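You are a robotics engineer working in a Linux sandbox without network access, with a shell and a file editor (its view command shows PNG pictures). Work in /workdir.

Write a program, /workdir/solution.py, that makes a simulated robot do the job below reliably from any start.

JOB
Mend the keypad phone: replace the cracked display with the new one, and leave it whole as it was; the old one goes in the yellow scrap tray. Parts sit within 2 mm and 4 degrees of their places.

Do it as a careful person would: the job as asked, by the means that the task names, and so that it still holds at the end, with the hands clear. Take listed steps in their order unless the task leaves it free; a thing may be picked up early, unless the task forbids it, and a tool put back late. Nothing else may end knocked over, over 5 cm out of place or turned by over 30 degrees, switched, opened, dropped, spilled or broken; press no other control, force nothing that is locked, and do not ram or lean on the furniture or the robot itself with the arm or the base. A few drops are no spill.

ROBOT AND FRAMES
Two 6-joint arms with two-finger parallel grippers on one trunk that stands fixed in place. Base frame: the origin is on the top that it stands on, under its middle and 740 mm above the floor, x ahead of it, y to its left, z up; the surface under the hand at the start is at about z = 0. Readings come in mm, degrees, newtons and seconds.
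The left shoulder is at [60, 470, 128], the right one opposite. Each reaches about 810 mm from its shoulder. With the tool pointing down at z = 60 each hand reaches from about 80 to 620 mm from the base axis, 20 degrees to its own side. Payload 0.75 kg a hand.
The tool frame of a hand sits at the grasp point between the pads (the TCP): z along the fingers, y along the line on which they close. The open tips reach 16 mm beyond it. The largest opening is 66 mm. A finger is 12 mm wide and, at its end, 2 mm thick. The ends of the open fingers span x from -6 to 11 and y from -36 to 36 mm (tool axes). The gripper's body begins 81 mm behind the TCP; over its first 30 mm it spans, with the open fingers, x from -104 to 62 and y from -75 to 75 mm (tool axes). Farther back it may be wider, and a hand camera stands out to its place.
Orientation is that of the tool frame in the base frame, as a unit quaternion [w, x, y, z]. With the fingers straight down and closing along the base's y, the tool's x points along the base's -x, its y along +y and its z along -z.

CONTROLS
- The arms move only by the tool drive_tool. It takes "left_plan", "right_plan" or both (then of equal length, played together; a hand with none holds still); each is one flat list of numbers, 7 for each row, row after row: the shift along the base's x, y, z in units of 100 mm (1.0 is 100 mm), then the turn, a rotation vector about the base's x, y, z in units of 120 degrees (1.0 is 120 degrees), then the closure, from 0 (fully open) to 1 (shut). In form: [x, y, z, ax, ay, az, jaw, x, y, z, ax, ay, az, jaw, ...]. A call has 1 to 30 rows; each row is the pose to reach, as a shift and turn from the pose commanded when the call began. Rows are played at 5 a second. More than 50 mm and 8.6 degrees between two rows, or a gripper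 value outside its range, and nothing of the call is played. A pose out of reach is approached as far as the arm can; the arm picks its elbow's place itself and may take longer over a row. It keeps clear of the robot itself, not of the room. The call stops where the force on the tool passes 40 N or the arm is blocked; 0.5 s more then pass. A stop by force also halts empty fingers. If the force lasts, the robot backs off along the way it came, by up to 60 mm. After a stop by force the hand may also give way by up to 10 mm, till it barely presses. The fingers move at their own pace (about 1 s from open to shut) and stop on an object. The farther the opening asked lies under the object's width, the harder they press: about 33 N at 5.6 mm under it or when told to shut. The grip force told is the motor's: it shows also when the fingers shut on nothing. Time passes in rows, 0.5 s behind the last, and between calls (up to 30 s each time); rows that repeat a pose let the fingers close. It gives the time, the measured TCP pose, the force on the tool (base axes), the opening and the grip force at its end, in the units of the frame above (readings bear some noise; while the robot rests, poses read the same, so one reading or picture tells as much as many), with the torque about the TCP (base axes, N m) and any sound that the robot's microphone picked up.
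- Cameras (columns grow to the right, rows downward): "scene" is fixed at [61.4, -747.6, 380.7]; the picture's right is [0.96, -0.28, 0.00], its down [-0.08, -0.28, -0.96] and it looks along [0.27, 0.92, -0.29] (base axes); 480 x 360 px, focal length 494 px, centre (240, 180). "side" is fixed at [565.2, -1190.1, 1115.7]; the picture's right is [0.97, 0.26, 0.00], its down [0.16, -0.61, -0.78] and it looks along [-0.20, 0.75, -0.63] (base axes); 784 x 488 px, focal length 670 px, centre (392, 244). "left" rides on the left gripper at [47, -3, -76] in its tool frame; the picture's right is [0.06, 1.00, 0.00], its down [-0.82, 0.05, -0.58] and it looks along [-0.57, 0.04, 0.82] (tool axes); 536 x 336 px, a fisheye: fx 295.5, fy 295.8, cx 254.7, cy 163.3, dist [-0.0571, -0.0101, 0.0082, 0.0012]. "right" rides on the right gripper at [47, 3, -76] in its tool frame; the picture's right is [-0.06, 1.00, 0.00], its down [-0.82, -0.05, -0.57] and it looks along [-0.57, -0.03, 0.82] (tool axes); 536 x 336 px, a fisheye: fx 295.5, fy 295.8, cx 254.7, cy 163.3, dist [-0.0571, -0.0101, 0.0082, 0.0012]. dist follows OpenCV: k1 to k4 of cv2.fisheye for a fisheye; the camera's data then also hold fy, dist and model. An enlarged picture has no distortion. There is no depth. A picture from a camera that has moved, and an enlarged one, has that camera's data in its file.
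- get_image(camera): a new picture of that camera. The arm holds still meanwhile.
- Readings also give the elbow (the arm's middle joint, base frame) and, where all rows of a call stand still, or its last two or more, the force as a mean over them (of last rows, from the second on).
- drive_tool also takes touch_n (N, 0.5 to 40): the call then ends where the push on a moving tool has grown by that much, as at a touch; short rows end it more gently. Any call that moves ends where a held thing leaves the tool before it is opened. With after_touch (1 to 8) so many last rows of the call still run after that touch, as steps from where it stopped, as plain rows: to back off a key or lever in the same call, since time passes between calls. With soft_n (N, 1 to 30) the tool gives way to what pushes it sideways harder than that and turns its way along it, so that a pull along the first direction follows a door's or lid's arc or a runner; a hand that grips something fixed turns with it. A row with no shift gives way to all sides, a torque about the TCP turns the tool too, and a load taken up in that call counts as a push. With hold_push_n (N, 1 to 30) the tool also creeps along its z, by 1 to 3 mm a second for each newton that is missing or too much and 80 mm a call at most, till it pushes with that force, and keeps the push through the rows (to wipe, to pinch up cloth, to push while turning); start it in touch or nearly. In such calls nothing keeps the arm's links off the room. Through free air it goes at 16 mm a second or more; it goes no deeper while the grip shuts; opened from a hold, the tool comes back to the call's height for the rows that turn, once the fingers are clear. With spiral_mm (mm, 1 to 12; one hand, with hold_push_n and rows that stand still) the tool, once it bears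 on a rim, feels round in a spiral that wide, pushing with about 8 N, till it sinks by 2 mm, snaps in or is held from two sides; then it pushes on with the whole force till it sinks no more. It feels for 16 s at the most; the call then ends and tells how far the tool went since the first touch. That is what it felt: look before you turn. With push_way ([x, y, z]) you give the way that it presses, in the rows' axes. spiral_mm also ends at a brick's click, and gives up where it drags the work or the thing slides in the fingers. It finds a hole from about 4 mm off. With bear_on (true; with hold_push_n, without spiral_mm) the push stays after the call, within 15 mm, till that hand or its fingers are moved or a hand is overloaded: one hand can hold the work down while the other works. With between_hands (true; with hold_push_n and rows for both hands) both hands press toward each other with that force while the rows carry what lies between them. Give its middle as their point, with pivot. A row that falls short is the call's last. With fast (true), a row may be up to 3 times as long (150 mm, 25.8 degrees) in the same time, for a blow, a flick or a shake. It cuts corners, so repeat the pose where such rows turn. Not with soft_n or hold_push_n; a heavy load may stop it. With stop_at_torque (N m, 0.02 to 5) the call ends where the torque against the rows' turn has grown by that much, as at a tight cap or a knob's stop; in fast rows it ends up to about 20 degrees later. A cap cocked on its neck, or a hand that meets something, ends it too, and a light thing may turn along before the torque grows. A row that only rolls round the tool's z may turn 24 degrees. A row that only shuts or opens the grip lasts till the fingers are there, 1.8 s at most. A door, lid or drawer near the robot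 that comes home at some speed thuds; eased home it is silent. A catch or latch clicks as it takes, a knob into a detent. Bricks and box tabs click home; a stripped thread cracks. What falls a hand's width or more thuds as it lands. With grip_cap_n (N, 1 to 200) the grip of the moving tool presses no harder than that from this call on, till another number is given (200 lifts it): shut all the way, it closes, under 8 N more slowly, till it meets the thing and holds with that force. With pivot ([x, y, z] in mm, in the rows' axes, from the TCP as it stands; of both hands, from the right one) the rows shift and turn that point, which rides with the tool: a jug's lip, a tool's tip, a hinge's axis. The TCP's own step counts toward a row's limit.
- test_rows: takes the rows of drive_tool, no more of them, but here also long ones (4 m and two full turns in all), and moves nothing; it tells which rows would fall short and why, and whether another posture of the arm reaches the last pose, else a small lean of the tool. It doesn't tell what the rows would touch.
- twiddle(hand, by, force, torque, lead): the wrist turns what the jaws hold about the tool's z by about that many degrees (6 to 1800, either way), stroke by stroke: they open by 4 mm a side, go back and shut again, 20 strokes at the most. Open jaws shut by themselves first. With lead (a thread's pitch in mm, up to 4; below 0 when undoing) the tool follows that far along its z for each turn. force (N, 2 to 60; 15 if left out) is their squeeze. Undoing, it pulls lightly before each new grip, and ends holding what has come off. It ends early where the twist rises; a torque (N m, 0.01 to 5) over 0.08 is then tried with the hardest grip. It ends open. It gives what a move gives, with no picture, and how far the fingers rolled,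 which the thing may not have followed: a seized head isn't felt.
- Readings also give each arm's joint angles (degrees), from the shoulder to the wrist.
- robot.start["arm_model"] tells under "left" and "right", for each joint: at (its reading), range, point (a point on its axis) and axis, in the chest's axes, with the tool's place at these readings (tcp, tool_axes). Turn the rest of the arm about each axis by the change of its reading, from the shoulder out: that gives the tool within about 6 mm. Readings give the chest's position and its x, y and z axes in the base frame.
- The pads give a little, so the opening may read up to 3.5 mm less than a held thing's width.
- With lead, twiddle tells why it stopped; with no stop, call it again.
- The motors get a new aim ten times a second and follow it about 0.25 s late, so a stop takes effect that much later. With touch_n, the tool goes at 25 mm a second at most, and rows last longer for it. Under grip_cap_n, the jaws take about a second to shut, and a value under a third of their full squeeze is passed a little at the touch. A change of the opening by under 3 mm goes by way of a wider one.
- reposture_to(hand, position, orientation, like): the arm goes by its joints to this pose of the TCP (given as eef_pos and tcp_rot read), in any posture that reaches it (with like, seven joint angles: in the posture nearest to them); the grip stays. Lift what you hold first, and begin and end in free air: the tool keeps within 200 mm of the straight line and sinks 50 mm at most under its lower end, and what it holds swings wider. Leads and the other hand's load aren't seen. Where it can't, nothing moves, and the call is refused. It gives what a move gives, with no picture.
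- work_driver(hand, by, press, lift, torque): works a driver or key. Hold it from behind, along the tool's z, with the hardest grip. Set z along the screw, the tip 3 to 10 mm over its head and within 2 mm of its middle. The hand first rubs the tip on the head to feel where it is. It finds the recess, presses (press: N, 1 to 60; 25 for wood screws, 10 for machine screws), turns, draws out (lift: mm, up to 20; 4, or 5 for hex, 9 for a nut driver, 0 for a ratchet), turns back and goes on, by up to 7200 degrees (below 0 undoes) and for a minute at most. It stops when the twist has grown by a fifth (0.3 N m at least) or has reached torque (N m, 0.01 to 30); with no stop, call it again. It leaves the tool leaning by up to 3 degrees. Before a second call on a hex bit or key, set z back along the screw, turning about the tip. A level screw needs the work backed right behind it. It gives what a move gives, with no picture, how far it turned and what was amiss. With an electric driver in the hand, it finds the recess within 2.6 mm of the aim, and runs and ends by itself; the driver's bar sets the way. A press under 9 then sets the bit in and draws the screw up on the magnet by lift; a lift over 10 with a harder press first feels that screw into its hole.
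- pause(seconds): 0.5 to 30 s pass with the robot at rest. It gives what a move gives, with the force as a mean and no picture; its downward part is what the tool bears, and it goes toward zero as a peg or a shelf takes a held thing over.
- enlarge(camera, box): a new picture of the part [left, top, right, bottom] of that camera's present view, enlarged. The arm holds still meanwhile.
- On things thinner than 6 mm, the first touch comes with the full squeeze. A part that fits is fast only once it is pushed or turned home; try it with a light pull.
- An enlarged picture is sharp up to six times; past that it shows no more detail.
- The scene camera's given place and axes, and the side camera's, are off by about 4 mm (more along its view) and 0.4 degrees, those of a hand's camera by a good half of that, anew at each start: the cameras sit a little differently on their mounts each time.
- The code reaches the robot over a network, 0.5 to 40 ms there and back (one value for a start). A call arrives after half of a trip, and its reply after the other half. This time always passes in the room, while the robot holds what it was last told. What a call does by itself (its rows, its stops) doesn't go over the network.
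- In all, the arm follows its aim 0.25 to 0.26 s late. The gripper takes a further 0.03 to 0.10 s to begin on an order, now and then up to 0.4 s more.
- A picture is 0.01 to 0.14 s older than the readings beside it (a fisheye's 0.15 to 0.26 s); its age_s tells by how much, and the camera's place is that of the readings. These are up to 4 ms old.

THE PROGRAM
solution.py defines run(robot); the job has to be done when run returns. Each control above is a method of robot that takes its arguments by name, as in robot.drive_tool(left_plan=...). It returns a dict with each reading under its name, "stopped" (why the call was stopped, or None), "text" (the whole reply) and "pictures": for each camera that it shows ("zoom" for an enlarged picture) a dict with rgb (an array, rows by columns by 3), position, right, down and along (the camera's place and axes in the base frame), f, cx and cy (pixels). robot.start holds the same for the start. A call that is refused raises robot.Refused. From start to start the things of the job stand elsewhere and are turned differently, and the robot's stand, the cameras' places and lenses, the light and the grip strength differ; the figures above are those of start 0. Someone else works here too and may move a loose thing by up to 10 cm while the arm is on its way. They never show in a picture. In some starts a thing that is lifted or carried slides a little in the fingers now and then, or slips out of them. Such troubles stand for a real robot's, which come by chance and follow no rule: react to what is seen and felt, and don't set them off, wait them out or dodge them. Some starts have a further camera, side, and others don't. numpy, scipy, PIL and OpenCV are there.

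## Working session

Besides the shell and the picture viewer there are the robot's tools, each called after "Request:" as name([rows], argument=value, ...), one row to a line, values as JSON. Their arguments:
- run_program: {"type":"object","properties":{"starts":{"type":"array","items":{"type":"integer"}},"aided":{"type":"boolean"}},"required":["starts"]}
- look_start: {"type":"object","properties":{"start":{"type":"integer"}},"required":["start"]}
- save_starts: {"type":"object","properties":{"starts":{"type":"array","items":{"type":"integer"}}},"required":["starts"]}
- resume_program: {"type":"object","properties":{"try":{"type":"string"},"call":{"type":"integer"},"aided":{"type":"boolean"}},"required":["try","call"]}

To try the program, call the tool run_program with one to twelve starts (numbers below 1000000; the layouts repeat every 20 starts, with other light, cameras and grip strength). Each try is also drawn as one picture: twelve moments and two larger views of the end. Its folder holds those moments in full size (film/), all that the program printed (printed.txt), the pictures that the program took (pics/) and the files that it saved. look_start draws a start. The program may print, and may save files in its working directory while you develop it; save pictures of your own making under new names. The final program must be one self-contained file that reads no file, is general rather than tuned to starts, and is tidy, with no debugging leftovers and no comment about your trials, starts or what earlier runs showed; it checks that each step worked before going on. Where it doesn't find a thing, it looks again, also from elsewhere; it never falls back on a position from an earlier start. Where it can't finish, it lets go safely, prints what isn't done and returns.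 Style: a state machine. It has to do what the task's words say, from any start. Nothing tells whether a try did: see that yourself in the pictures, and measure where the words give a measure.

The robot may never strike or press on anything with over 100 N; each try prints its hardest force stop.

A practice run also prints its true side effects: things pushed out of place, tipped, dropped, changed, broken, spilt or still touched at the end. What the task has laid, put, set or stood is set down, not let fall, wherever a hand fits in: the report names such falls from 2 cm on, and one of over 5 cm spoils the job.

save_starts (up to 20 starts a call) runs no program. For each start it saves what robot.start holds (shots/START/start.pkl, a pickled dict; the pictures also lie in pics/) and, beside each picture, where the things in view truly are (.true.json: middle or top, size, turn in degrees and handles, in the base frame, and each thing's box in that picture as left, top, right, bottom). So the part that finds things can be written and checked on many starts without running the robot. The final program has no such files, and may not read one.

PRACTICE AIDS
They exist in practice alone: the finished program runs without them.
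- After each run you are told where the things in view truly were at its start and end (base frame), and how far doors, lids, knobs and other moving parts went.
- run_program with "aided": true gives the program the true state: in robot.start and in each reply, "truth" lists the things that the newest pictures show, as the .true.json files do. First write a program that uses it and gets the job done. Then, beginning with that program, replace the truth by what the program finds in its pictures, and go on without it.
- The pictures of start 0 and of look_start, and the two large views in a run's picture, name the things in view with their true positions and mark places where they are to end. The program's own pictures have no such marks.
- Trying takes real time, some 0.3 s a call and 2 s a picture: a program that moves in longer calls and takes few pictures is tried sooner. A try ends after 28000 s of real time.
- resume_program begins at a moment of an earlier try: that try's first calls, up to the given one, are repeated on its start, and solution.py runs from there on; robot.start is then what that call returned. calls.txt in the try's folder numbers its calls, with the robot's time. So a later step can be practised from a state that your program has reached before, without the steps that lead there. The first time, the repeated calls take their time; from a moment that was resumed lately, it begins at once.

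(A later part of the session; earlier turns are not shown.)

```bash
cd /workdir; mkdir -p src; cat > src/a_geom.py <<'EOF'
import cv2
import numpy as np
from scipy.ndimage import gaussian_filter1d
from scipy.spatial.transform import Rotation


# ---------------------------------------------------------------------------
# Poses: 4 x 4 matrices, millimetres and degrees
# ---------------------------------------------------------------------------

def turn(vector):
    return Rotation.from_rotvec(np.array(vector, float), degrees=True).as_matrix()


def pose(place=(0, 0, 0), axes=None):
    matrix = np.eye(4)
    matrix[:3, 3] = place
    if axes is not None:
        matrix[:3, :3] = axes
    return matrix


def flat(x=0.0, y=0.0, z=0.0, yaw=0.0):
    return pose((x, y, z), turn((0, 0, yaw)))


def inverse(matrix):
    return pose(-matrix[:3, :3].T @ matrix[:3, 3], matrix[:3, :3].T)


def apply(matrix, points):
    return np.asarray(points, float) @ matrix[:3, :3].T + matrix[:3, 3]


def nudge(matrix, step):
    """The pose moved by a shift and a turn in its own axes."""
    return matrix @ pose(step[:3], turn(step[3:]))


def offset(start, end):
    """The shift and turn, in the axes of start, that lead to end."""
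    change = inverse(start) @ end
    return np.r_[change[:3, 3], Rotation.from_matrix(change[:3, :3]).as_rotvec(degrees=True)]


def gap(start, end):
    """The shift and turn, in the outer axes, that lead from start to end."""
    spin = Rotation.from_matrix(end[:3, :3] @ start[:3, :3].T).as_rotvec(degrees=True)
    return np.r_[end[:3, 3] - start[:3, 3], spin]


def moved(matrix, step):
    """The pose moved by a shift and a turn in the outer axes."""
    return pose(matrix[:3, 3] + step[:3], turn(step[3:]) @ matrix[:3, :3])


def raised(matrix, height):
    return pose((0, 0, height)) @ matrix


def yaw_of(matrix):
    return np.degrees(np.arctan2(matrix[1, 0] - matrix[0, 1], matrix[0, 0] + matrix[1, 1]))


def tilt_of(matrix):
    return np.degrees(np.arccos(np.clip(matrix[2, 2], -1, 1)))


def wrap(angle, period=360.0):
    return (angle + period / 2) % period - period / 2


def size(vector):
    return float(np.linalg.norm(vector))


EOF
cat > src/b_vision.py <<'EOF'
# ---------------------------------------------------------------------------
# Pictures, and the fitting of edge models to them
# ---------------------------------------------------------------------------

class Picture:
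    """A picture with its lens, and the pixels that something nearer covers."""

    def __init__(self, data):
        self.rgb = np.asarray(data["rgb"], np.float32)
        self.focal = np.array([data["f"], data.get("fy", data["f"])], float)
        self.centre = np.array([data["cx"], data["cy"]], float) - 0.5
        self.bend = np.array(data["dist"], float) if data.get("model") == "fisheye" else None
        axes = np.array([data["right"], data["down"], data["along"]], float).T
        self.camera = pose(data["position"], Rotation.from_matrix(axes).as_matrix())
        self.covered = np.zeros(self.rgb.shape[:2], np.uint8)

    def project(self, points):
        """The pixels of points given in the camera's frame."""
        if self.bend is None:
            return points[..., :2] / np.maximum(points[..., 2:], 1.0) * self.focal + self.centre
        radius = np.maximum(np.linalg.norm(points[..., :2], axis=-1, keepdims=True), 1e-9)
        angle = np.minimum(np.arctan2(radius, points[..., 2:]), 1.4)
        angle = angle * np.polyval(np.r_[self.bend[::-1], 1.0], angle ** 2)
        return points[..., :2] / radius * angle * self.focal + self.centre

    def shows(self, pixels, covered=None):
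        covered = self.covered if covered is None else covered
        rows, columns = covered.shape
        u, v = pixels[..., 0], pixels[..., 1]
        inside = (u > 3) & (u < columns - 4) & (v > 3) & (v < rows - 4)
        free = covered[np.clip(v, 0, rows - 1).astype(int), np.clip(u, 0, columns - 1).astype(int)] == 0
        return inside & free

    def shadow(self, bodies, grow):
        """A mask of the convex bodies, each a set of points in the camera's frame."""
        mask = np.zeros_like(self.covered)
        for body in bodies:
            hull = cv2.convexHull(np.clip(self.project(body), -2e4, 2e4).astype(np.int32))
            cv2.fillConvexPoly(mask, hull, 1)
        return cv2.dilate(mask, np.ones((2 * grow + 1,) * 2, np.uint8))

    def sample(self, pixels):
        pixels = pixels.astype(np.float32)
        return cv2.remap(self.rgb, pixels[..., 0], pixels[..., 1], cv2.INTER_LINEAR,
                         borderMode=cv2.BORDER_REPLICATE)


class Edges:
    """Points on a thing's edges, with the colour step expected from outside to inside.

    A point of a standing wall has a foot; seen from outside, the wall's outline is at that foot.
    """

    FIELDS = ("points", "along", "outward", "foot", "bevel", "step")

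    def __init__(self, points, along, outward, step, foot=None, bevel=0.0):
        self.points = np.array(points, float)
        count = len(self.points)
        self.along = np.broadcast_to(np.array(along, float), (count, 3))
        self.outward = np.broadcast_to(np.array(outward, float), (count, 3))
        self.foot = np.broadcast_to(self.points[:, 2] if foot is None else foot, count)
        self.bevel = np.broadcast_to(bevel, count)
        self.step = np.broadcast_to(np.array(step, float), (count, 3))

    def __add__(self, other):
        return Edges(**{key: np.concatenate([getattr(self, key), getattr(other, key)])
                        for key in self.FIELDS})

    def where(self, keep):
        return Edges(**{key: getattr(self, key)[keep] for key in self.FIELDS})

    def placed(self, matrix):
        axes = matrix[:3, :3].T
        return Edges(apply(matrix, self.points), self.along @ axes, self.outward @ axes,
                     self.step, self.foot + matrix[2, 3], self.bevel)

    def seen_from(self, eye):
        points = self.points - self.outward * self.bevel[:, None]
        facing = ((eye - self.points) * self.outward).sum(1) > 0
        points[:, 2] = np.where(facing, self.foot + self.bevel, points[:, 2] - self.bevel)
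        return points


def line(start, end, outward, step, spacing=1.5, **wall):
    start, end = np.array(start, float), np.array(end, float)
    count = max(2, int(size(end - start) / spacing) + 1)
    return Edges(np.linspace(start, end, count), (end - start) / size(end - start), outward, step, **wall)


def arc(centre, radius, step, angles=(0, 360), spacing=1.5, **wall):
    count = max(2, int(np.radians(angles[1] - angles[0]) * radius / spacing))
    angle = np.radians(angles[0] + (np.arange(count) + 0.5) / count * (angles[1] - angles[0]))
    outward = np.c_[np.cos(angle), np.sin(angle), 0 * angle]
    return Edges(centre + radius * outward, np.cross((0, 0, 1), outward), outward, step, **wall)


def rectangle(xs, ys, z, step, corner=0.0, spacing=1.5, **wall):
    (x0, x1), (y0, y1), trim = xs, ys, max(corner, 0.8)
    edges = (line((x0, y0 + trim, z), (x0, y1 - trim, z), (-1, 0, 0), step, spacing, **wall)
             + line((x1, y0 + trim, z), (x1, y1 - trim, z), (1, 0, 0), step, spacing, **wall)
             + line((x0 + trim, y0, z), (x1 - trim, y0, z), (0, -1, 0), step, spacing, **wall)
             + line((x0 + trim, y1, z), (x1 - trim, y1, z), (0, 1, 0), step, spacing, **wall))
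    if corner > 2:
        centres = [(x1 - corner, y1 - corner), (x0 + corner, y1 - corner),
                   (x0 + corner, y0 + corner), (x1 - corner, y0 + corner)]
        for k, centre in enumerate(centres):
            edges += arc((*centre, z), corner, step, (90 * k, 90 * k + 90), spacing, **wall)
    return edges


def block(xs, ys, zs):
    return np.array([(x, y, z) for x in xs for y in ys for z in zs], float)


def trace(picture, edges, seen):
    """Where the edges of a thing at the pose seen (in the camera's frame) fall in the picture."""
    points = edges.seen_from(inverse(seen)[:3, 3])
    local = apply(seen, points)
    pixels = picture.project(local)
    along = picture.project(apply(seen, points + 0.1 * edges.along)) - pixels
    normals = np.c_[along[:, 1], -along[:, 0]] / np.maximum(np.linalg.norm(along, axis=1), 1e-9)[:, None]
    outward = picture.project(apply(seen, points + 0.1 * edges.outward)) - pixels
    normals *= np.where((outward * normals).sum(1) < 0, -1, 1)[:, None]
    pixels = pixels + normals * (edges.bevel * picture.focal[0] / np.maximum(local[:, 2], 1.0))[:, None]
    return points, pixels, normals


def find_steps(picture, pixels, normals, steps, reach):
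    """For each pixel: how far along its normal the colour step lies, and how steep it is."""
    run = np.arange(-reach - 1, reach + 1.01, 0.5)
    middle = pixels[:, None] + run[None, :, None] * normals[:, None]
    aside = normals[:, None, ::-1] * (-1.5, 1.5)
    colours = sum(picture.sample(middle + k * aside) for k in (-1, 0, 1)) / 3
    slope = -2 * gaussian_filter1d((colours * steps[:, None]).sum(2), 2, axis=1, order=1, mode="nearest")
    peaks = (slope[:, 1:-1] >= slope[:, :-2]) & (slope[:, 1:-1] > slope[:, 2:])
    worth = np.sqrt(np.maximum(slope[:, 1:-1], 0)) * peaks * np.exp(-0.7 * (run[1:-1] / reach) ** 2)
    row, best = np.arange(len(pixels)), worth.argmax(1) + 1
    before, peak, after = slope[row, best - 1], slope[row, best], slope[row, best + 1]
    fraction = np.clip(0.5 * (before - after) / np.minimum(before - 2 * peak + after, -1e-6), -1, 1)
    return run[best] + 0.5 * fraction, peak * peaks[row, best - 1]


class Fit:
    """A thing's pose in the camera's frame, its uncertainty, and how much of its outline was found."""

    def __init__(self, seen, spread, found, share):
        self.seen, self.spread, self.found, self.share = seen, spread, found, share


def fit(picture, edges, seen, prior, sigma, covered=None, reaches=(8, 5, 3, 2)):
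    """Refines the pose seen; sigma is the trust in the prior pose, along and about the thing's axes."""
    faint, noise = 1.5, 0.7
    trust = np.diag(1.0 / np.array(sigma, float) ** 2)
    for reach in reaches:
        points, pixels, normals = trace(picture, edges, seen)
        visible = picture.shows(pixels, covered)
        distance, steepness = find_steps(picture, pixels, normals, edges.step, reach)
        usable = visible & (steepness > faint)
        slopes = np.array([((picture.project(apply(nudge(seen, 0.01 * unit), points))
                             - picture.project(apply(seen, points))) * normals).sum(1) * 100
                           for unit in np.eye(6)]).T
        drift, change = offset(prior, seen), np.zeros(6)
        for width in (reach, reach / 2, reach / 3, reach / 4, reach / 4):
            rest = distance - slopes @ change
            weight = usable * np.minimum(steepness / (4 * faint), 1) / (1 + (rest / width) ** 2) ** 2 / noise ** 2
            knowledge = slopes.T @ (weight[:, None] * slopes) + trust
            change = np.linalg.solve(knowledge, slopes.T @ (weight * distance) - trust @ drift)
        seen = nudge(seen, change)
    found = int((usable & (np.abs(distance - slopes @ change) < 0.8)).sum())
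    return Fit(seen, np.sqrt(np.diag(np.linalg.inv(knowledge))), found, found / max(int(visible.sum()), 1))


def scan(picture, edges, starts, covered=None, blur=2.5):
    """How well the edges match the picture at each of the poses, which lie near one another."""
    smooth = cv2.GaussianBlur(picture.rgb, (0, 0), blur)
    across, down = (cv2.Sobel(smooth, cv2.CV_32F, *order, scale=blur / 8) for order in ((1, 0), (0, 1)))
    points, _, normals = trace(picture, edges, starts[len(starts) // 2])
    pixels = picture.project(points @ starts[:, :3, :3].transpose(0, 2, 1) + starts[:, None, :3, 3])
    visible = picture.shows(pixels, covered)
    u = np.clip(pixels[..., 0] + 0.5, 0, smooth.shape[1] - 1).astype(int)
    v = np.clip(pixels[..., 1] + 0.5, 0, smooth.shape[0] - 1).astype(int)
    across, down = (across[v, u] * edges.step).sum(2), (down[v, u] * edges.step).sum(2)
    slope = -(across * normals[:, 0] + down * normals[:, 1])
    match = slope / (np.hypot(across, down) + 4.0)
    return (match * np.abs(match) * visible).sum(1)


def grid(seen, **spans):
    """The poses on a grid round seen; spans give (half width, step) along x, y, z or about rx, ry, rz."""
    runs = [np.arange(-round(spans[key][0] / spans[key][1]), round(spans[key][0] / spans[key][1]) + 1)
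            * spans[key][1] if key in spans else [0.0] for key in ("x", "y", "z", "rx", "ry", "rz")]
    steps = np.stack(np.meshgrid(*runs, indexing="ij"), -1).reshape(-1, 6)
    changes = np.tile(np.eye(4), (len(steps), 1, 1))
    changes[:, :3, :3], changes[:, :3, 3] = turn(steps[:, 3:]), steps[:, :3]
    return seen @ changes


def search(picture, edges, seen, sigma, covered=None, blur=2.5, **spans):
    """Scans a grid of poses round seen and refines the best of them."""
    starts = grid(seen, **spans)
    sparse = edges.where(slice(None, None, max(1, len(edges.points) // 130)))
    best = starts[scan(picture, sparse, starts, covered, blur).argmax()]
    return fit(picture, edges, best, best, sigma, covered, (4 * blur, 8, 5, 3, 2))


EOF
cat > src/c_arm.py <<'EOF'
# ---------------------------------------------------------------------------
# One arm: its joints, their friction, and the camera on its hand
# ---------------------------------------------------------------------------

JOINTS = [0, 1, 3, 4, 5, 6]
OPENING = 66.0
TIP = np.array([4.2, 0.0, 16.0])
DARK = (0, 0, -1)


def finger_edges(opening):
    sides = []
    for side in (1, -1):
        def at(x, y, z):
            return x, side * (opening / 2 + y), z
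        sides.append(line(at(8.0, 0, 16), at(0.5, 0, 16), (0, 0, 1), DARK, 1.0)
                     + line(at(-2.5, 0.26, 12), at(-19.0, 5.0, -34), (-1, 0, 0), DARK, 2.0)
                     + line(at(9.3, 3.4, 12.5), at(14.4, 14.05, -12), (1, 0, 0), DARK, 1.8))
    edges = sides[0] + sides[1]
    edges.foot = edges.points[:, 2]
    return edges


def finger_bodies(opening):
    corners = np.array([(9.3, 0, 16), (-1.1, 0, 16), (8.6, 2, 16), (-23, 6.1, -45),
                        (-23, 120, -45), (19, 120, -33), (18.8, 23.2, -33)])
    return [(corners + (0, opening / 2, 0)) * (1, side, 1) for side in (1, -1)]


class Arm:
    """Drives the joints so that they come to rest where they are wanted, despite their friction.

    A joint that moved last in the direction s rests at its aim + sag - s * slack; both are learnt
    from every move.
    """

    def __init__(self, robot, side):
        self.robot, self.side = robot, side
        model, chest = robot.start["arm_model"][side], np.array(robot.start["chest position"], float)
        self.zero = np.array(model["at"], float)[JOINTS]
        self.limits = np.array(model["range"], float)[JOINTS]
        self.pivots = np.array(model["point"], float)[JOINTS] + chest
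        self.axes = np.array(model["axis"], float)[JOINTS]
        self.axes /= np.linalg.norm(self.axes, axis=1)[:, None]
        self.home = pose(model["tcp"] + chest, Rotation.from_matrix(np.array(model["tool_axes"]).T).as_matrix())
        self.take(robot.start)
        self.aim, self.jaw = self.q.copy(), 0.0
        self.friction = np.c_[np.zeros(6), (0.3, 0.8, 0.6, 0.3, 0.25, 0.4)]
        self.doubt = np.tile(np.diag((1.0, 0.09)), (6, 1, 1))
        self.lens = Picture(robot.start["pictures"][side])
        self.mount = inverse(self.read) @ self.lens.camera
        self.error = np.zeros(6)

    def take(self, reply):
        w, x, y, z = reply[self.side + "_tcp_rot"]
        self.reply = reply
        self.read = pose(reply[self.side + "_eef_pos"], Rotation.from_quat((x, y, z, w)).as_matrix())
        self.q = self.joints_for(self.read, np.array(reply[self.side + "_joint angles"], float)[JOINTS])[0]
        self.force = np.array(reply[self.side + "_contact_force"], float)
        self.opening = float(reply[self.side + "_gripper_width"])

    @property
    def tool(self):
        """Where the tool is believed to be: the reading, corrected by what the camera last saw."""
        return moved(self.read, self.error)

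    def forward(self, q):
        chain, axes, pivots = np.eye(4), [], []
        for axis, pivot, spin in zip(self.axes, self.pivots, turn(self.axes * (q - self.zero)[:, None])):
            axes.append(chain[:3, :3] @ axis)
            pivots.append(apply(chain, pivot))
            chain = chain @ pose(pivot - spin @ pivot, spin)
        tool = chain @ self.home
        return tool, np.c_[np.radians(np.cross(axes, tool[:3, 3] - pivots)), axes].T

    def joints_for(self, target, q):
        """The joints nearest q that give the tool this reading, and whether they are in reach."""
        q = np.array(q, float)
        for _ in range(40):
            tool, slopes = self.forward(q)
            miss = gap(tool, target)
            if np.abs(miss).max() < 1e-3:
                inside = np.all(q > self.limits[:, 0] + 3) and np.all(q < self.limits[:, 1] - 3)
                return q, bool(inside and q[2] > 22)
            step = np.linalg.solve(slopes.T @ slopes + 1e-4 * np.eye(6), slopes.T @ miss)
            q += step * min(1.0, 15 / np.abs(step).max())
        return q, False

    def play(self, aims, **options):
        """Plays joint aims as rows; steps too long for a row are divided."""
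        fine, last = [], self.aim
        for aim in aims:
            step = gap(self.forward(last)[0], self.forward(aim)[0])
            count = int(max(size(step[:3]) / 42, size(step[3:]) / 7.5)) + 1
            fine += list(np.linspace(last, aim, count + 1)[1:])
            last = aim
        for first in range(0, len(fine), 30):
            start = self.forward(self.aim)[0]
            rows = [np.r_[gap(start, self.forward(aim)[0]) / ([100] * 3 + [120] * 3), self.jaw]
                    for aim in fine[first:first + 30]]
            self.take(self.robot.drive_tool(**{self.side + "_plan": np.concatenate(rows).tolist()}, **options))
            self.aim = fine[first + len(rows) - 1]
            if self.reply["stopped"]:
                self.aim = self.q - self.friction[:, 0]
                self.doubt[:, 0, 0] = 1.0
                return False
        return True

    def learn(self, directions):
        for joint in np.flatnonzero(directions):
            row, doubt = np.array([1.0, -directions[joint]]), self.doubt[joint] + np.diag((0.002, 0.0002))
            gain = doubt @ row / (row @ doubt @ row + 0.04)
            self.friction[joint] += gain * (self.q[joint] - self.aim[joint] - row @ self.friction[joint])
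            self.doubt[joint] = doubt - np.outer(gain, row @ doubt)

    def go(self, target, pace=30.0, free=True, **options):
        """Moves the tool straight to the target, at pace mm a row, and slowly over the last stretch."""
        goal = moved(target, -self.error)
        step = gap(self.read, goal)
        length = max(size(step[:3]), 4 * size(step[3:]))
        easing = [left for left in (12.0, 6.0, 3.0, 1.5) if left < min(length / 2, pace)] + [0.0]
        count = int((length - easing[0]) / pace) + 1
        marks = np.r_[np.linspace(0, length - easing[0], count + 1)[1:], length - np.array(easing[1:])]
        path = [self.q]
        for mark in marks:
            q, reached = self.joints_for(moved(self.read, step * mark / max(length, 1e-9)), path[-1])
            if not reached:
                raise Trouble("a place is out of the arm's reach")
            path.append(q)
        sag, slack = self.friction.T
        path, directions = np.array(path), np.zeros(6)
        aims, anchor = [], path[0].copy()
        for q in path[1:]:
            going = np.abs(q - anchor) > 0.06
            directions = np.where(going, np.sign(q - anchor), directions)
            anchor = np.where(going, q, anchor)
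            aims.append(q - sag + directions * slack)
        done = self.play(aims + aims[-1:], **options)
        if done and free:
            self.doubt[:, 0, 0] += (length / 400) ** 2
            self.learn(directions * ((self.q - path[0]) * directions > 0.3))
        return done

    def rest(self, **options):
        """Sets the aim where the joints stand, so that they neither creep nor press."""
        return self.play([self.q - self.friction[:, 0]], **options)

    def reach(self, target, within=0.5, tries=4):
        for _ in range(tries):
            miss = gap(self.tool, target)
            if size(miss[:3]) < within and size(miss[3:]) < 1.2 * within:
                break
            self.go(target)

    def set_jaw(self, opening, **options):
        self.jaw = float(np.clip(1 - opening / OPENING, 0, 1))
        self.play([self.q - self.friction[:, 0]] * 3, **options)

    def photo(self, box=(100, 0, 410, 310)):
        """An enlarged picture from the hand, with the fingers marked as covering."""
        self.take(self.robot.enlarge(camera=self.side, box=[int(value) for value in box]))
        picture = Picture(self.reply["pictures"]["zoom"])
        fingers = [apply(inverse(self.mount), body) for body in finger_bodies(self.opening)]
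        picture.covered = picture.shadow(fingers, 4)
        return picture

    def find_mount(self):
        """Finds where the camera truly sits on the hand, from the outline of the fingers."""
        picture = self.photo((100, 30, 410, 336))
        result = search(picture, finger_edges(self.opening), inverse(self.mount), (5, 5, 5, 0.3, 0.3, 0.3),
                        np.zeros_like(picture.covered), x=(9, 1), y=(9, 1), z=(10, 2))
        if result.share > 0.6:
            self.mount = inverse(result.seen)
        return result.share > 0.6


class Trouble(Exception):
    """Something that keeps the present step from being finished."""


EOF
python3 - <<'EOF'
import re
s=open('/workdir/src/c_arm.py').read()
s=s.replace("""    edges = sides[0] + sides[1]
    edges.foot = edges.points[:, 2]
    return edges
""","""    return sides[0] + sides[1]
""")
open('/workdir/src/c_arm.py','w').write(s)
EOF
cat > dev/dbg.py <<'EOF'
np.set_printoptions(precision=2, suppress=True, linewidth=200)
import pickle
def truth(r,names=('display','shell','cover','batter','board','frame','keypad','tray')):
    out=[]
    for t in r.get('truth',[]):
        if any(n in t['name'] for n in names) and not any(n in t['name'] for n in ('small','port','speaker','yellow')): out.append('%s %s y%g t%s'%(t['name'],[int(v) for v in t['centre']],t['yaw'],t.get('tilt')))
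    print('     T:','; '.join(out))
def extra(r):
    return [l for l in r['text'].split('\n') if not l.startswith(('left_','right_','time_s','chest','left joints','right joints'))]
def overlay(picture,items,name=None,s=1):
    im=np.ascontiguousarray(np.clip(picture.rgb[:,:,::-1],0,255).astype(np.uint8))
    im=cv2.resize(im,None,fx=s,fy=s,interpolation=cv2.INTER_CUBIC)
    for it in items:
        edges,seen=it[:2]; cov=it[2] if len(it)>2 else None
        pts,pix,nor=trace(picture,edges,seen); vis=picture.shows(pix,cov); d,g=find_steps(picture,pix,nor,edges.step,2)
        for (x,y),v,dd,gg in zip(pix,vis,d,g):
            if v: cv2.circle(im,(int(((x+.5)*s-.5)*16),int(((y+.5)*s-.5)*16)),16,(0,255,0) if abs(dd)<.8 and gg>1.5 else (255,0,255),-1,cv2.LINE_AA,4)
    if name: cv2.imwrite(name,im)
    return im
EOF
cat > dev/exp1.py <<'EOF'
RED=(1,-1,0)
JIG=rectangle((-42,42),(-82,84),6,DARK,7,2.5,foot=0,bevel=1.0)
def hand(x,y,z,yaw=0,lean=0):
    return flat(x,y,z,yaw)@pose(axes=turn((lean,0,0))@np.array([[0,1,0],[1,0,0],[0,0,-1.]]))@pose(-TIP)
LOG=[]
def locate(A,J,wide=False,box=(100,0,410,310),bodies=()):
    pic=A.photo(box); seen=inverse(A.tool@A.mount)@J
    cov=pic.covered|pic.shadow([apply(seen,block((-29,29),(-62,62),(6,37)))]+[apply(inverse(A.mount),b) for b in bodies],3)
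    if wide: f=search(pic,JIG,seen,(10,10,10,3,3,3),cov,blur=4,x=(24,2),y=(24,2),rz=(6,2))
    else: f=fit(pic,JIG,seen,seen,(3,3,3,1,1,1),cov,(12,8,5,3,2))
    e=gap(A.read,J@inverse(f.seen)@inverse(A.mount))
    print('jig',f.found,'%.2f'%f.share,'spread',f.spread,'err',e,'tip',apply(inverse(J)@moved(A.read,e),TIP))
    if f.share>.5: A.error=e
    LOG.append(dict(pic=A.reply['pictures']['zoom'],seen=f.seen,mount=A.mount,w=A.opening,J=J,read=A.read))
    return pic,f
def st(A,J,tag=''):
    print(tag,'t',A.reply['time_s'],'tip',apply(inverse(J)@A.tool,TIP),'F',A.force,'w',A.opening,'lag',A.q-A.aim-A.friction[:,0],extra(A.reply))
def run(robot):
    L=Arm(robot,'left'); R=Arm(robot,'right')
    C=[t['centre'] for t in robot.start['truth'] if t['name']=='battery cover'][0]; J=flat(C[0],C[1],0)
    R.go(moved(R.read,np.r_[np.array([250,-330,250])-R.read[:3,3],0,0,0]))
    L.go(J@hand(0,100,150)); m0=L.mount; print('mount',L.find_mount(),gap(m0,L.mount))
    L.go(J@hand(0,60,90)); locate(L,J,True)
    for tgt in [(0,30,60),(0,0,50),(0,0,40),(0,0,27)]:
        L.reach(J@hand(*tgt)); locate(L,J); L.reach(J@hand(*tgt)); st(L,J); print(L.friction.T)
    L.set_jaw(0,grip_cap_n=30); st(L,J,'grip'); locate(L,J)
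    for z in (29,31,33,35,37,40,45,55):
        L.go(J@hand(0,0,z),pace=2,free=False); st(L,J,'up'); truth(robot.enlarge(camera='scene',box=[190,200,310,290]))
    L.photo()
    L.go(J@hand(-95,60,55)); L.go(J@hand(-95,60,15)); st(L,J); L.go(J@hand(-95,60,0),pace=2,free=False); st(L,J); L.photo()
    L.set_jaw(66); L.go(J@hand(-95,60,60),pace=10)
    L.go(J@hand(0,60,90)); locate(L,J)
    pickle.dump(LOG,open('log.pkl','wb'))
EOF
cat src/a_geom.py src/b_vision.py src/c_arm.py dev/dbg.py dev/exp1.py > solution.py
```

```text
(no output)
```

Request:
run_program(starts=[0], aided=true)

```text
start 0: the program crashed; ended at 7 s after 3 calls; force stops 0; side effects: none; picture: runs/011_start0/film.png
truly, at the start (base frame, mm): new display middle [233.0, 170.0, 14.0], turned -90.0 degrees; front shell middle [263.0, -20.0, 24.0], turned -90.0 degrees; battery cover middle [263.0, -20.0, 29.0], turned -90.0 degrees; yellow scrap tray top [368.0, 195.0, 4.0], turned 90.0 degrees; scrap tray middle [368.0, 195.0, 12.0], turned -90.0 degrees; leaflet middle [580.0, -48.0, 133.0], turned -86.0 degrees; wide camera middle [335.0, -435.0, 15.0], turned -90.0 degrees; loudspeaker middle [279.0, -435.0, 15.0], turned -90.0 degrees; card reader middle [391.0, -435.0, 15.0], turned -90.0 degrees; headphone socket middle [223.0, -435.0, 16.0], turned -90.0 degrees; zoom camera middle [335.0, -493.0, 15.0], turned -90.0 degrees; camera bezel middle [391.0, -493.0, 15.0], turned -90.0 degrees; vibration motor middle [279.0, -493.0, 15.0], turned -90.0 degrees; small parts board middle [316.0, -493.0, 7.0], turned -90.0 degrees
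truly, at the end (base frame, mm): new display middle [233.0, 170.0, 14.0], turned -90.0 degrees; front shell middle [263.0, -20.0, 24.0], turned -90.0 degrees; battery cover middle [263.0, -20.0, 29.0], turned -90.0 degrees; yellow scrap tray top [368.0, 195.0, 4.0], turned 90.0 degrees; scrap tray middle [368.0, 195.0, 12.0], turned -90.0 degrees; headphone socket middle [223.0, -435.0, 16.0], turned -90.0 degrees; loudspeaker middle [279.0, -435.0, 15.0], turned -90.0 degrees; wide camera middle [335.0, -435.0, 15.0], turned -90.0 degrees; earpiece middle [223.0, -493.0, 15.0], turned -90.0 degrees; vibration motor middle [279.0, -493.0, 15.0], turned -90.0 degrees; card reader middle [391.0, -435.0, 15.0], turned -90.0 degrees; zoom camera middle [335.0, -493.0, 15.0], turned -90.0 degrees; small parts board middle [316.0, -493.0, 7.0], turned -90.0 degrees; camera bezel middle [391.0, -493.0, 15.0], turned -90.0 degrees; selfie camera middle [223.0, -551.0, 15.0], turned -90.0 degrees; port board middle [279.0, -551.0, 15.0], turned -90.0 degrees
Traceback (most recent call last):
  File "solution.py", line 500, in run
    L.go(J@hand(0,100,150)); m0=L.mount; print('mount',L.find_mount(),gap(m0,L.mount))
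                                                       ~~~~~~~~~~~~^^
  File "solution.py", line 448, in find_mount
    picture = self.photo((100, 30, 410, 336))
  File "solution.py", line 440, in photo
    self.take(self.robot.enlarge(camera=self.side, box=[int(value) for value in box]))
    ~~~~~~~~~^^^^^^^^^^^^^^^^^^^^^^^^^^^^^^^^^^^^^^^^^^^^^^^^^^^^^^^^^^^^^^^^^^^^^^^^^
  File "solution.py", line 334, in take
    w, x, y, z = reply[self.side + "_tcp_rot"]
                 ~~~~~^^^^^^^^^^^^^^^^^^^^^^^^
KeyError: 'left_tcp_rot'
```

```bash
cd /workdir; ls -la . src dev runs; cat src/a_geom.py src/b_vision.py
```

```text
.:
total 64
drwxr-xr-x  9 agent agent  4096 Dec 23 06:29 .
drwxr-xr-x 22 root  root   4096 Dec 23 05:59 ..
drwxr-xr-x  2 agent agent  4096 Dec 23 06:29 dev
drwxr-xr-x  2 agent agent  4096 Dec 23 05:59 pics
drwxr-xr-x 21 agent agent  4096 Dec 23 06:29 runs
drwxr-xr-x 22 agent agent  4096 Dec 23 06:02 shots
-rw-r--r--  1 agent agent 24835 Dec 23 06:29 solution.py
drwxr-xr-x  2 agent agent  4096 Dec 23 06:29 src
drwxr-xr-x  3 agent agent  4096 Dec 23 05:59 start0
drwxr-xr-x  2 agent agent  4096 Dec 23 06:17 v

dev:
total 60
drwxr-xr-x 2 agent agent 4096 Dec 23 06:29 .
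drwxr-xr-x 9 agent agent 4096 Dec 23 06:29 ..
-rw-r--r-- 1 agent agent  459 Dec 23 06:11 an1.py
-rw-r--r-- 1 agent agent  891 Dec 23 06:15 an2.py
-rw-r--r-- 1 agent agent  811 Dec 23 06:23 an3.py
-rw-r--r-- 1 agent agent  510 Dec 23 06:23 an4.py
-rw-r--r-- 1 agent agent 3424 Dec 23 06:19 ba1.py
-rw-r--r-- 1 agent agent 2892 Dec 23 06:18 ba2.py
-rw-r--r-- 1 agent agent 2225 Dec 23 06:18 ba3.py
-rw-r--r-- 1 agent agent 3742 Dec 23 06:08 base0.py
-rw-r--r-- 1 agent agent 1243 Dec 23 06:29 dbg.py
-rw-r--r-- 1 agent agent 2104 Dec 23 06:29 exp1.py
-rw-r--r-- 1 agent agent 1068 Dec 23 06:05 mont.py
-rw-r--r-- 1 agent agent 4916 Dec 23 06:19 vis0.py

runs:
total 84
drwxr-xr-x 21 agent agent 4096 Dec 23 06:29 .
drwxr-xr-x  9 agent agent 4096 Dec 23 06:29 ..
drwxr-xr-x  4 agent agent 4096 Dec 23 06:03 002_start9
drwxr-xr-x  4 agent agent 4096 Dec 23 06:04 003_start0
drwxr-xr-x  4 agent agent 4096 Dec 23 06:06 004_start0
drwxr-xr-x  4 agent agent 4096 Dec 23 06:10 005_start0
drwxr-xr-x  4 agent agent 4096 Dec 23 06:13 006_start0
drwxr-xr-x  4 agent agent 4096 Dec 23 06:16 007_start0
drwxr-xr-x  4 agent agent 4096 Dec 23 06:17 007_start1
drwxr-xr-x  4 agent agent 4096 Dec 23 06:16 007_start11
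drwxr-xr-x  4 agent agent 4096 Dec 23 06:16 007_start15
drwxr-xr-x  4 agent agent 4096 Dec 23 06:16 007_start16
drwxr-xr-x  4 agent agent 4096 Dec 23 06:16 007_start2
drwxr-xr-x  4 agent agent 4096 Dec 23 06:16 007_start3
drwxr-xr-x  4 agent agent 4096 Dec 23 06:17 007_start4
drwxr-xr-x  4 agent agent 4096 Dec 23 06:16 007_start7
drwxr-xr-x  4 agent agent 4096 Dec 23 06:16 007_start8
drwxr-xr-x  4 agent agent 4096 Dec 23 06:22 008_start0
drwxr-xr-x  4 agent agent 4096 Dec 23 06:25 009_start0
drwxr-xr-x  4 agent agent 4096 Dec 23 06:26 010_start0
drwxr-xr-x  4 agent agent 4096 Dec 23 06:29 011_start0

src:
total 36
drwxr-xr-x 2 agent agent  4096 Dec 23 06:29 .
drwxr-xr-x 9 agent agent  4096 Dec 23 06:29 ..
-rw-r--r-- 1 agent agent  2064 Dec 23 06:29 a_geom.py
-rw-r--r-- 1 agent agent 10950 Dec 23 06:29 b_vision.py
-rw-r--r-- 1 agent agent  8474 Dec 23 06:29 c_arm.py
import cv2
import numpy as np
from scipy.ndimage import gaussian_filter1d
from scipy.spatial.transform import Rotation


# ---------------------------------------------------------------------------
# Poses: 4 x 4 matrices, millimetres and degrees
# ---------------------------------------------------------------------------

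def turn(vector):
    return Rotation.from_rotvec(np.array(vector, float), degrees=True).as_matrix()


def pose(place=(0, 0, 0), axes=None):
    matrix = np.eye(4)
    matrix[:3, 3] = place
    if axes is not None:
        matrix[:3, :3] = axes
    return matrix


def flat(x=0.0, y=0.0, z=0.0, yaw=0.0):
    return pose((x, y, z), turn((0, 0, yaw)))


def inverse(matrix):
    return pose(-matrix[:3, :3].T @ matrix[:3, 3], matrix[:3, :3].T)


def apply(matrix, points):
    return np.asarray(points, float) @ matrix[:3, :3].T + matrix[:3, 3]


def nudge(matrix, step):
    """The pose moved by a shift and a turn in its own axes."""
    return matrix @ pose(step[:3], turn(step[3:]))


def offset(start, end):
    """The shift and turn, in the axes of start, that lead to end."""
    change = inverse(start) @ end
    return np.r_[change[:3, 3], Rotation.from_matrix(change[:3, :3]).as_rotvec(degrees=True)]


def gap(start, end):
    """The shift and turn, in the outer axes, that lead from start to end."""
    spin = Rotation.from_matrix(end[:3, :3] @ start[:3, :3].T).as_rotvec(degrees=True)
    return np.r_[end[:3, 3] - start[:3, 3], spin]


def moved(matrix, step):
    """The pose moved by a shift and a turn in the outer axes."""
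    return pose(matrix[:3, 3] + step[:3], turn(step[3:]) @ matrix[:3, :3])


def raised(matrix, height):
    return pose((0, 0, height)) @ matrix


def yaw_of(matrix):
    return np.degrees(np.arctan2(matrix[1, 0] - matrix[0, 1], matrix[0, 0] + matrix[1, 1]))


def tilt_of(matrix):
    return np.degrees(np.arccos(np.clip(matrix[2, 2], -1, 1)))


def wrap(angle, period=360.0):
    return (angle + period / 2) % period - period / 2


def size(vector):
    return float(np.linalg.norm(vector))


# ---------------------------------------------------------------------------
# Pictures, and the fitting of edge models to them
# ---------------------------------------------------------------------------

class Picture:
    """A picture with its lens, and the pixels that something nearer covers."""

    def __init__(self, data):
        self.rgb = np.asarray(data["rgb"], np.float32)
        self.focal = np.array([data["f"], data.get("fy", data["f"])], float)
        self.centre = np.array([data["cx"], data["cy"]], float) - 0.5
        self.bend = np.array(data["dist"], float) if data.get("model") == "fisheye" else None
        axes = np.array([data["right"], data["down"], data["along"]], float).T
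        self.camera = pose(data["position"], Rotation.from_matrix(axes).as_matrix())
        self.covered = np.zeros(self.rgb.shape[:2], np.uint8)

    def project(self, points):
        """The pixels of points given in the camera's frame."""
        if self.bend is None:
            return points[..., :2] / np.maximum(points[..., 2:], 1.0) * self.focal + self.centre
        radius = np.maximum(np.linalg.norm(points[..., :2], axis=-1, keepdims=True), 1e-9)
        angle = np.minimum(np.arctan2(radius, points[..., 2:]), 1.4)
        angle = angle * np.polyval(np.r_[self.bend[::-1], 1.0], angle ** 2)
        return points[..., :2] / radius * angle * self.focal + self.centre

    def shows(self, pixels, covered=None):
        covered = self.covered if covered is None else covered
        rows, columns = covered.shape
        u, v = pixels[..., 0], pixels[..., 1]
        inside = (u > 3) & (u < columns - 4) & (v > 3) & (v < rows - 4)
        free = covered[np.clip(v, 0, rows - 1).astype(int), np.clip(u, 0, columns - 1).astype(int)] == 0
        return inside & free

    def shadow(self, bodies, grow):
        """A mask of the convex bodies, each a set of points in the camera's frame."""
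        mask = np.zeros_like(self.covered)
        for body in bodies:
            hull = cv2.convexHull(np.clip(self.project(body), -2e4, 2e4).astype(np.int32))
            cv2.fillConvexPoly(mask, hull, 1)
        return cv2.dilate(mask, np.ones((2 * grow + 1,) * 2, np.uint8))

    def sample(self, pixels):
        pixels = pixels.astype(np.float32)
        return cv2.remap(self.rgb, pixels[..., 0], pixels[..., 1], cv2.INTER_LINEAR,
                         borderMode=cv2.BORDER_REPLICATE)


class Edges:
    """Points on a thing's edges, with the colour step expected from outside to inside.

    A point of a standing wall has a foot; seen from outside, the wall's outline is at that foot.
    """

    FIELDS = ("points", "along", "outward", "foot", "bevel", "step")

    def __init__(self, points, along, outward, step, foot=None, bevel=0.0):
        self.points = np.array(points, float)
        count = len(self.points)
        self.along = np.broadcast_to(np.array(along, float), (count, 3))
        self.outward = np.broadcast_to(np.array(outward, float), (count, 3))
        self.foot = np.broadcast_to(self.points[:, 2] if foot is None else foot, count)
        self.bevel = np.broadcast_to(bevel, count)
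        self.step = np.broadcast_to(np.array(step, float), (count, 3))

    def __add__(self, other):
        return Edges(**{key: np.concatenate([getattr(self, key), getattr(other, key)])
                        for key in self.FIELDS})

    def where(self, keep):
        return Edges(**{key: getattr(self, key)[keep] for key in self.FIELDS})

    def placed(self, matrix):
        axes = matrix[:3, :3].T
        return Edges(apply(matrix, self.points), self.along @ axes, self.outward @ axes,
                     self.step, self.foot + matrix[2, 3], self.bevel)

    def seen_from(self, eye):
        points = self.points - self.outward * self.bevel[:, None]
        facing = ((eye - self.points) * self.outward).sum(1) > 0
        points[:, 2] = np.where(facing, self.foot + self.bevel, points[:, 2] - self.bevel)
        return points


def line(start, end, outward, step, spacing=1.5, **wall):
    start, end = np.array(start, float), np.array(end, float)
    count = max(2, int(size(end - start) / spacing) + 1)
    return Edges(np.linspace(start, end, count), (end - start) / size(end - start), outward, step, **wall)


def arc(centre, radius, step, angles=(0, 360), spacing=1.5, **wall):
    count = max(2, int(np.radians(angles[1] - angles[0]) * radius / spacing))
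    angle = np.radians(angles[0] + (np.arange(count) + 0.5) / count * (angles[1] - angles[0]))
    outward = np.c_[np.cos(angle), np.sin(angle), 0 * angle]
    return Edges(centre + radius * outward, np.cross((0, 0, 1), outward), outward, step, **wall)


def rectangle(xs, ys, z, step, corner=0.0, spacing=1.5, **wall):
    (x0, x1), (y0, y1), trim = xs, ys, max(corner, 0.8)
    edges = (line((x0, y0 + trim, z), (x0, y1 - trim, z), (-1, 0, 0), step, spacing, **wall)
             + line((x1, y0 + trim, z), (x1, y1 - trim, z), (1, 0, 0), step, spacing, **wall)
             + line((x0 + trim, y0, z), (x1 - trim, y0, z), (0, -1, 0), step, spacing, **wall)
             + line((x0 + trim, y1, z), (x1 - trim, y1, z), (0, 1, 0), step, spacing, **wall))
    if corner > 2:
        centres = [(x1 - corner, y1 - corner), (x0 + corner, y1 - corner),
                   (x0 + corner, y0 + corner), (x1 - corner, y0 + corner)]
        for k, centre in enumerate(centres):
            edges += arc((*centre, z), corner, step, (90 * k, 90 * k + 90), spacing, **wall)
    return edges


def block(xs, ys, zs):
    return np.array([(x, y, z) for x in xs for y in ys for z in zs], float)


def trace(picture, edges, seen):
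    """Where the edges of a thing at the pose seen (in the camera's frame) fall in the picture."""
    points = edges.seen_from(inverse(seen)[:3, 3])
    local = apply(seen, points)
    pixels = picture.project(local)
    along = picture.project(apply(seen, points + 0.1 * edges.along)) - pixels
    normals = np.c_[along[:, 1], -along[:, 0]] / np.maximum(np.linalg.norm(along, axis=1), 1e-9)[:, None]
    outward = picture.project(apply(seen, points + 0.1 * edges.outward)) - pixels
    normals *= np.where((outward * normals).sum(1) < 0, -1, 1)[:, None]
    pixels = pixels + normals * (edges.bevel * picture.focal[0] / np.maximum(local[:, 2], 1.0))[:, None]
    return points, pixels, normals


def find_steps(picture, pixels, normals, steps, reach):
    """For each pixel: how far along its normal the colour step lies, and how steep it is."""
    run = np.arange(-reach - 1, reach + 1.01, 0.5)
    middle = pixels[:, None] + run[None, :, None] * normals[:, None]
    aside = normals[:, None, ::-1] * (-1.5, 1.5)
    colours = sum(picture.sample(middle + k * aside) for k in (-1, 0, 1)) / 3
    slope = -2 * gaussian_filter1d((colours * steps[:, None]).sum(2), 2, axis=1, order=1, mode="nearest")
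    peaks = (slope[:, 1:-1] >= slope[:, :-2]) & (slope[:, 1:-1] > slope[:, 2:])
    worth = np.sqrt(np.maximum(slope[:, 1:-1], 0)) * peaks * np.exp(-0.7 * (run[1:-1] / reach) ** 2)
    row, best = np.arange(len(pixels)), worth.argmax(1) + 1
    before, peak, after = slope[row, best - 1], slope[row, best], slope[row, best + 1]
    fraction = np.clip(0.5 * (before - after) / np.minimum(before - 2 * peak + after, -1e-6), -1, 1)
    return run[best] + 0.5 * fraction, peak * peaks[row, best - 1]


class Fit:
    """A thing's pose in the camera's frame, its uncertainty, and how much of its outline was found."""

    def __init__(self, seen, spread, found, share):
        self.seen, self.spread, self.found, self.share = seen, spread, found, share


def fit(picture, edges, seen, prior, sigma, covered=None, reaches=(8, 5, 3, 2)):
    """Refines the pose seen; sigma is the trust in the prior pose, along and about the thing's axes."""
    faint, noise = 1.5, 0.7
    trust = np.diag(1.0 / np.array(sigma, float) ** 2)
    for reach in reaches:
        points, pixels, normals = trace(picture, edges, seen)
        visible = picture.shows(pixels, covered)
        distance, steepness = find_steps(picture, pixels, normals, edges.step, reach)
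        usable = visible & (steepness > faint)
        slopes = np.array([((picture.project(apply(nudge(seen, 0.01 * unit), points))
                             - picture.project(apply(seen, points))) * normals).sum(1) * 100
                           for unit in np.eye(6)]).T
        drift, change = offset(prior, seen), np.zeros(6)
        for width in (reach, reach / 2, reach / 3, reach / 4, reach / 4):
            rest = distance - slopes @ change
            weight = usable * np.minimum(steepness / (4 * faint), 1) / (1 + (rest / width) ** 2) ** 2 / noise ** 2
            knowledge = slopes.T @ (weight[:, None] * slopes) + trust
            change = np.linalg.solve(knowledge, slopes.T @ (weight * distance) - trust @ drift)
        seen = nudge(seen, change)
    found = int((usable & (np.abs(distance - slopes @ change) < 0.8)).sum())
    return Fit(seen, np.sqrt(np.diag(np.linalg.inv(knowledge))), found, found / max(int(visible.sum()), 1))


def scan(picture, edges, starts, covered=None, blur=2.5):
    """How well the edges match the picture at each of the poses, which lie near one another."""
    smooth = cv2.GaussianBlur(picture.rgb, (0, 0), blur)
    across, down = (cv2.Sobel(smooth, cv2.CV_32F, *order, scale=blur / 8) for order in ((1, 0), (0, 1)))
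    points, _, normals = trace(picture, edges, starts[len(starts) // 2])
    pixels = picture.project(points @ starts[:, :3, :3].transpose(0, 2, 1) + starts[:, None, :3, 3])
    visible = picture.shows(pixels, covered)
    u = np.clip(pixels[..., 0] + 0.5, 0, smooth.shape[1] - 1).astype(int)
    v = np.clip(pixels[..., 1] + 0.5, 0, smooth.shape[0] - 1).astype(int)
    across, down = (across[v, u] * edges.step).sum(2), (down[v, u] * edges.step).sum(2)
    slope = -(across * normals[:, 0] + down * normals[:, 1])
    match = slope / (np.hypot(across, down) + 4.0)
    return (match * np.abs(match) * visible).sum(1)


def grid(seen, **spans):
    """The poses on a grid round seen; spans give (half width, step) along x, y, z or about rx, ry, rz."""
    runs = [np.arange(-round(spans[key][0] / spans[key][1]), round(spans[key][0] / spans[key][1]) + 1)
            * spans[key][1] if key in spans else [0.0] for key in ("x", "y", "z", "rx", "ry", "rz")]
    steps = np.stack(np.meshgrid(*runs, indexing="ij"), -1).reshape(-1, 6)
    changes = np.tile(np.eye(4), (len(steps), 1, 1))
    changes[:, :3, :3], changes[:, :3, 3] = turn(steps[:, 3:]), steps[:, :3]
    return seen @ changes


def search(picture, edges, seen, sigma, covered=None, blur=2.5, **spans):
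    """Scans a grid of poses round seen and refines the best of them."""
    starts = grid(seen, **spans)
    sparse = edges.where(slice(None, None, max(1, len(edges.points) // 130)))
    best = starts[scan(picture, sparse, starts, covered, blur).argmax()]
    return fit(picture, edges, best, best, sigma, covered, (4 * blur, 8, 5, 3, 2))
```

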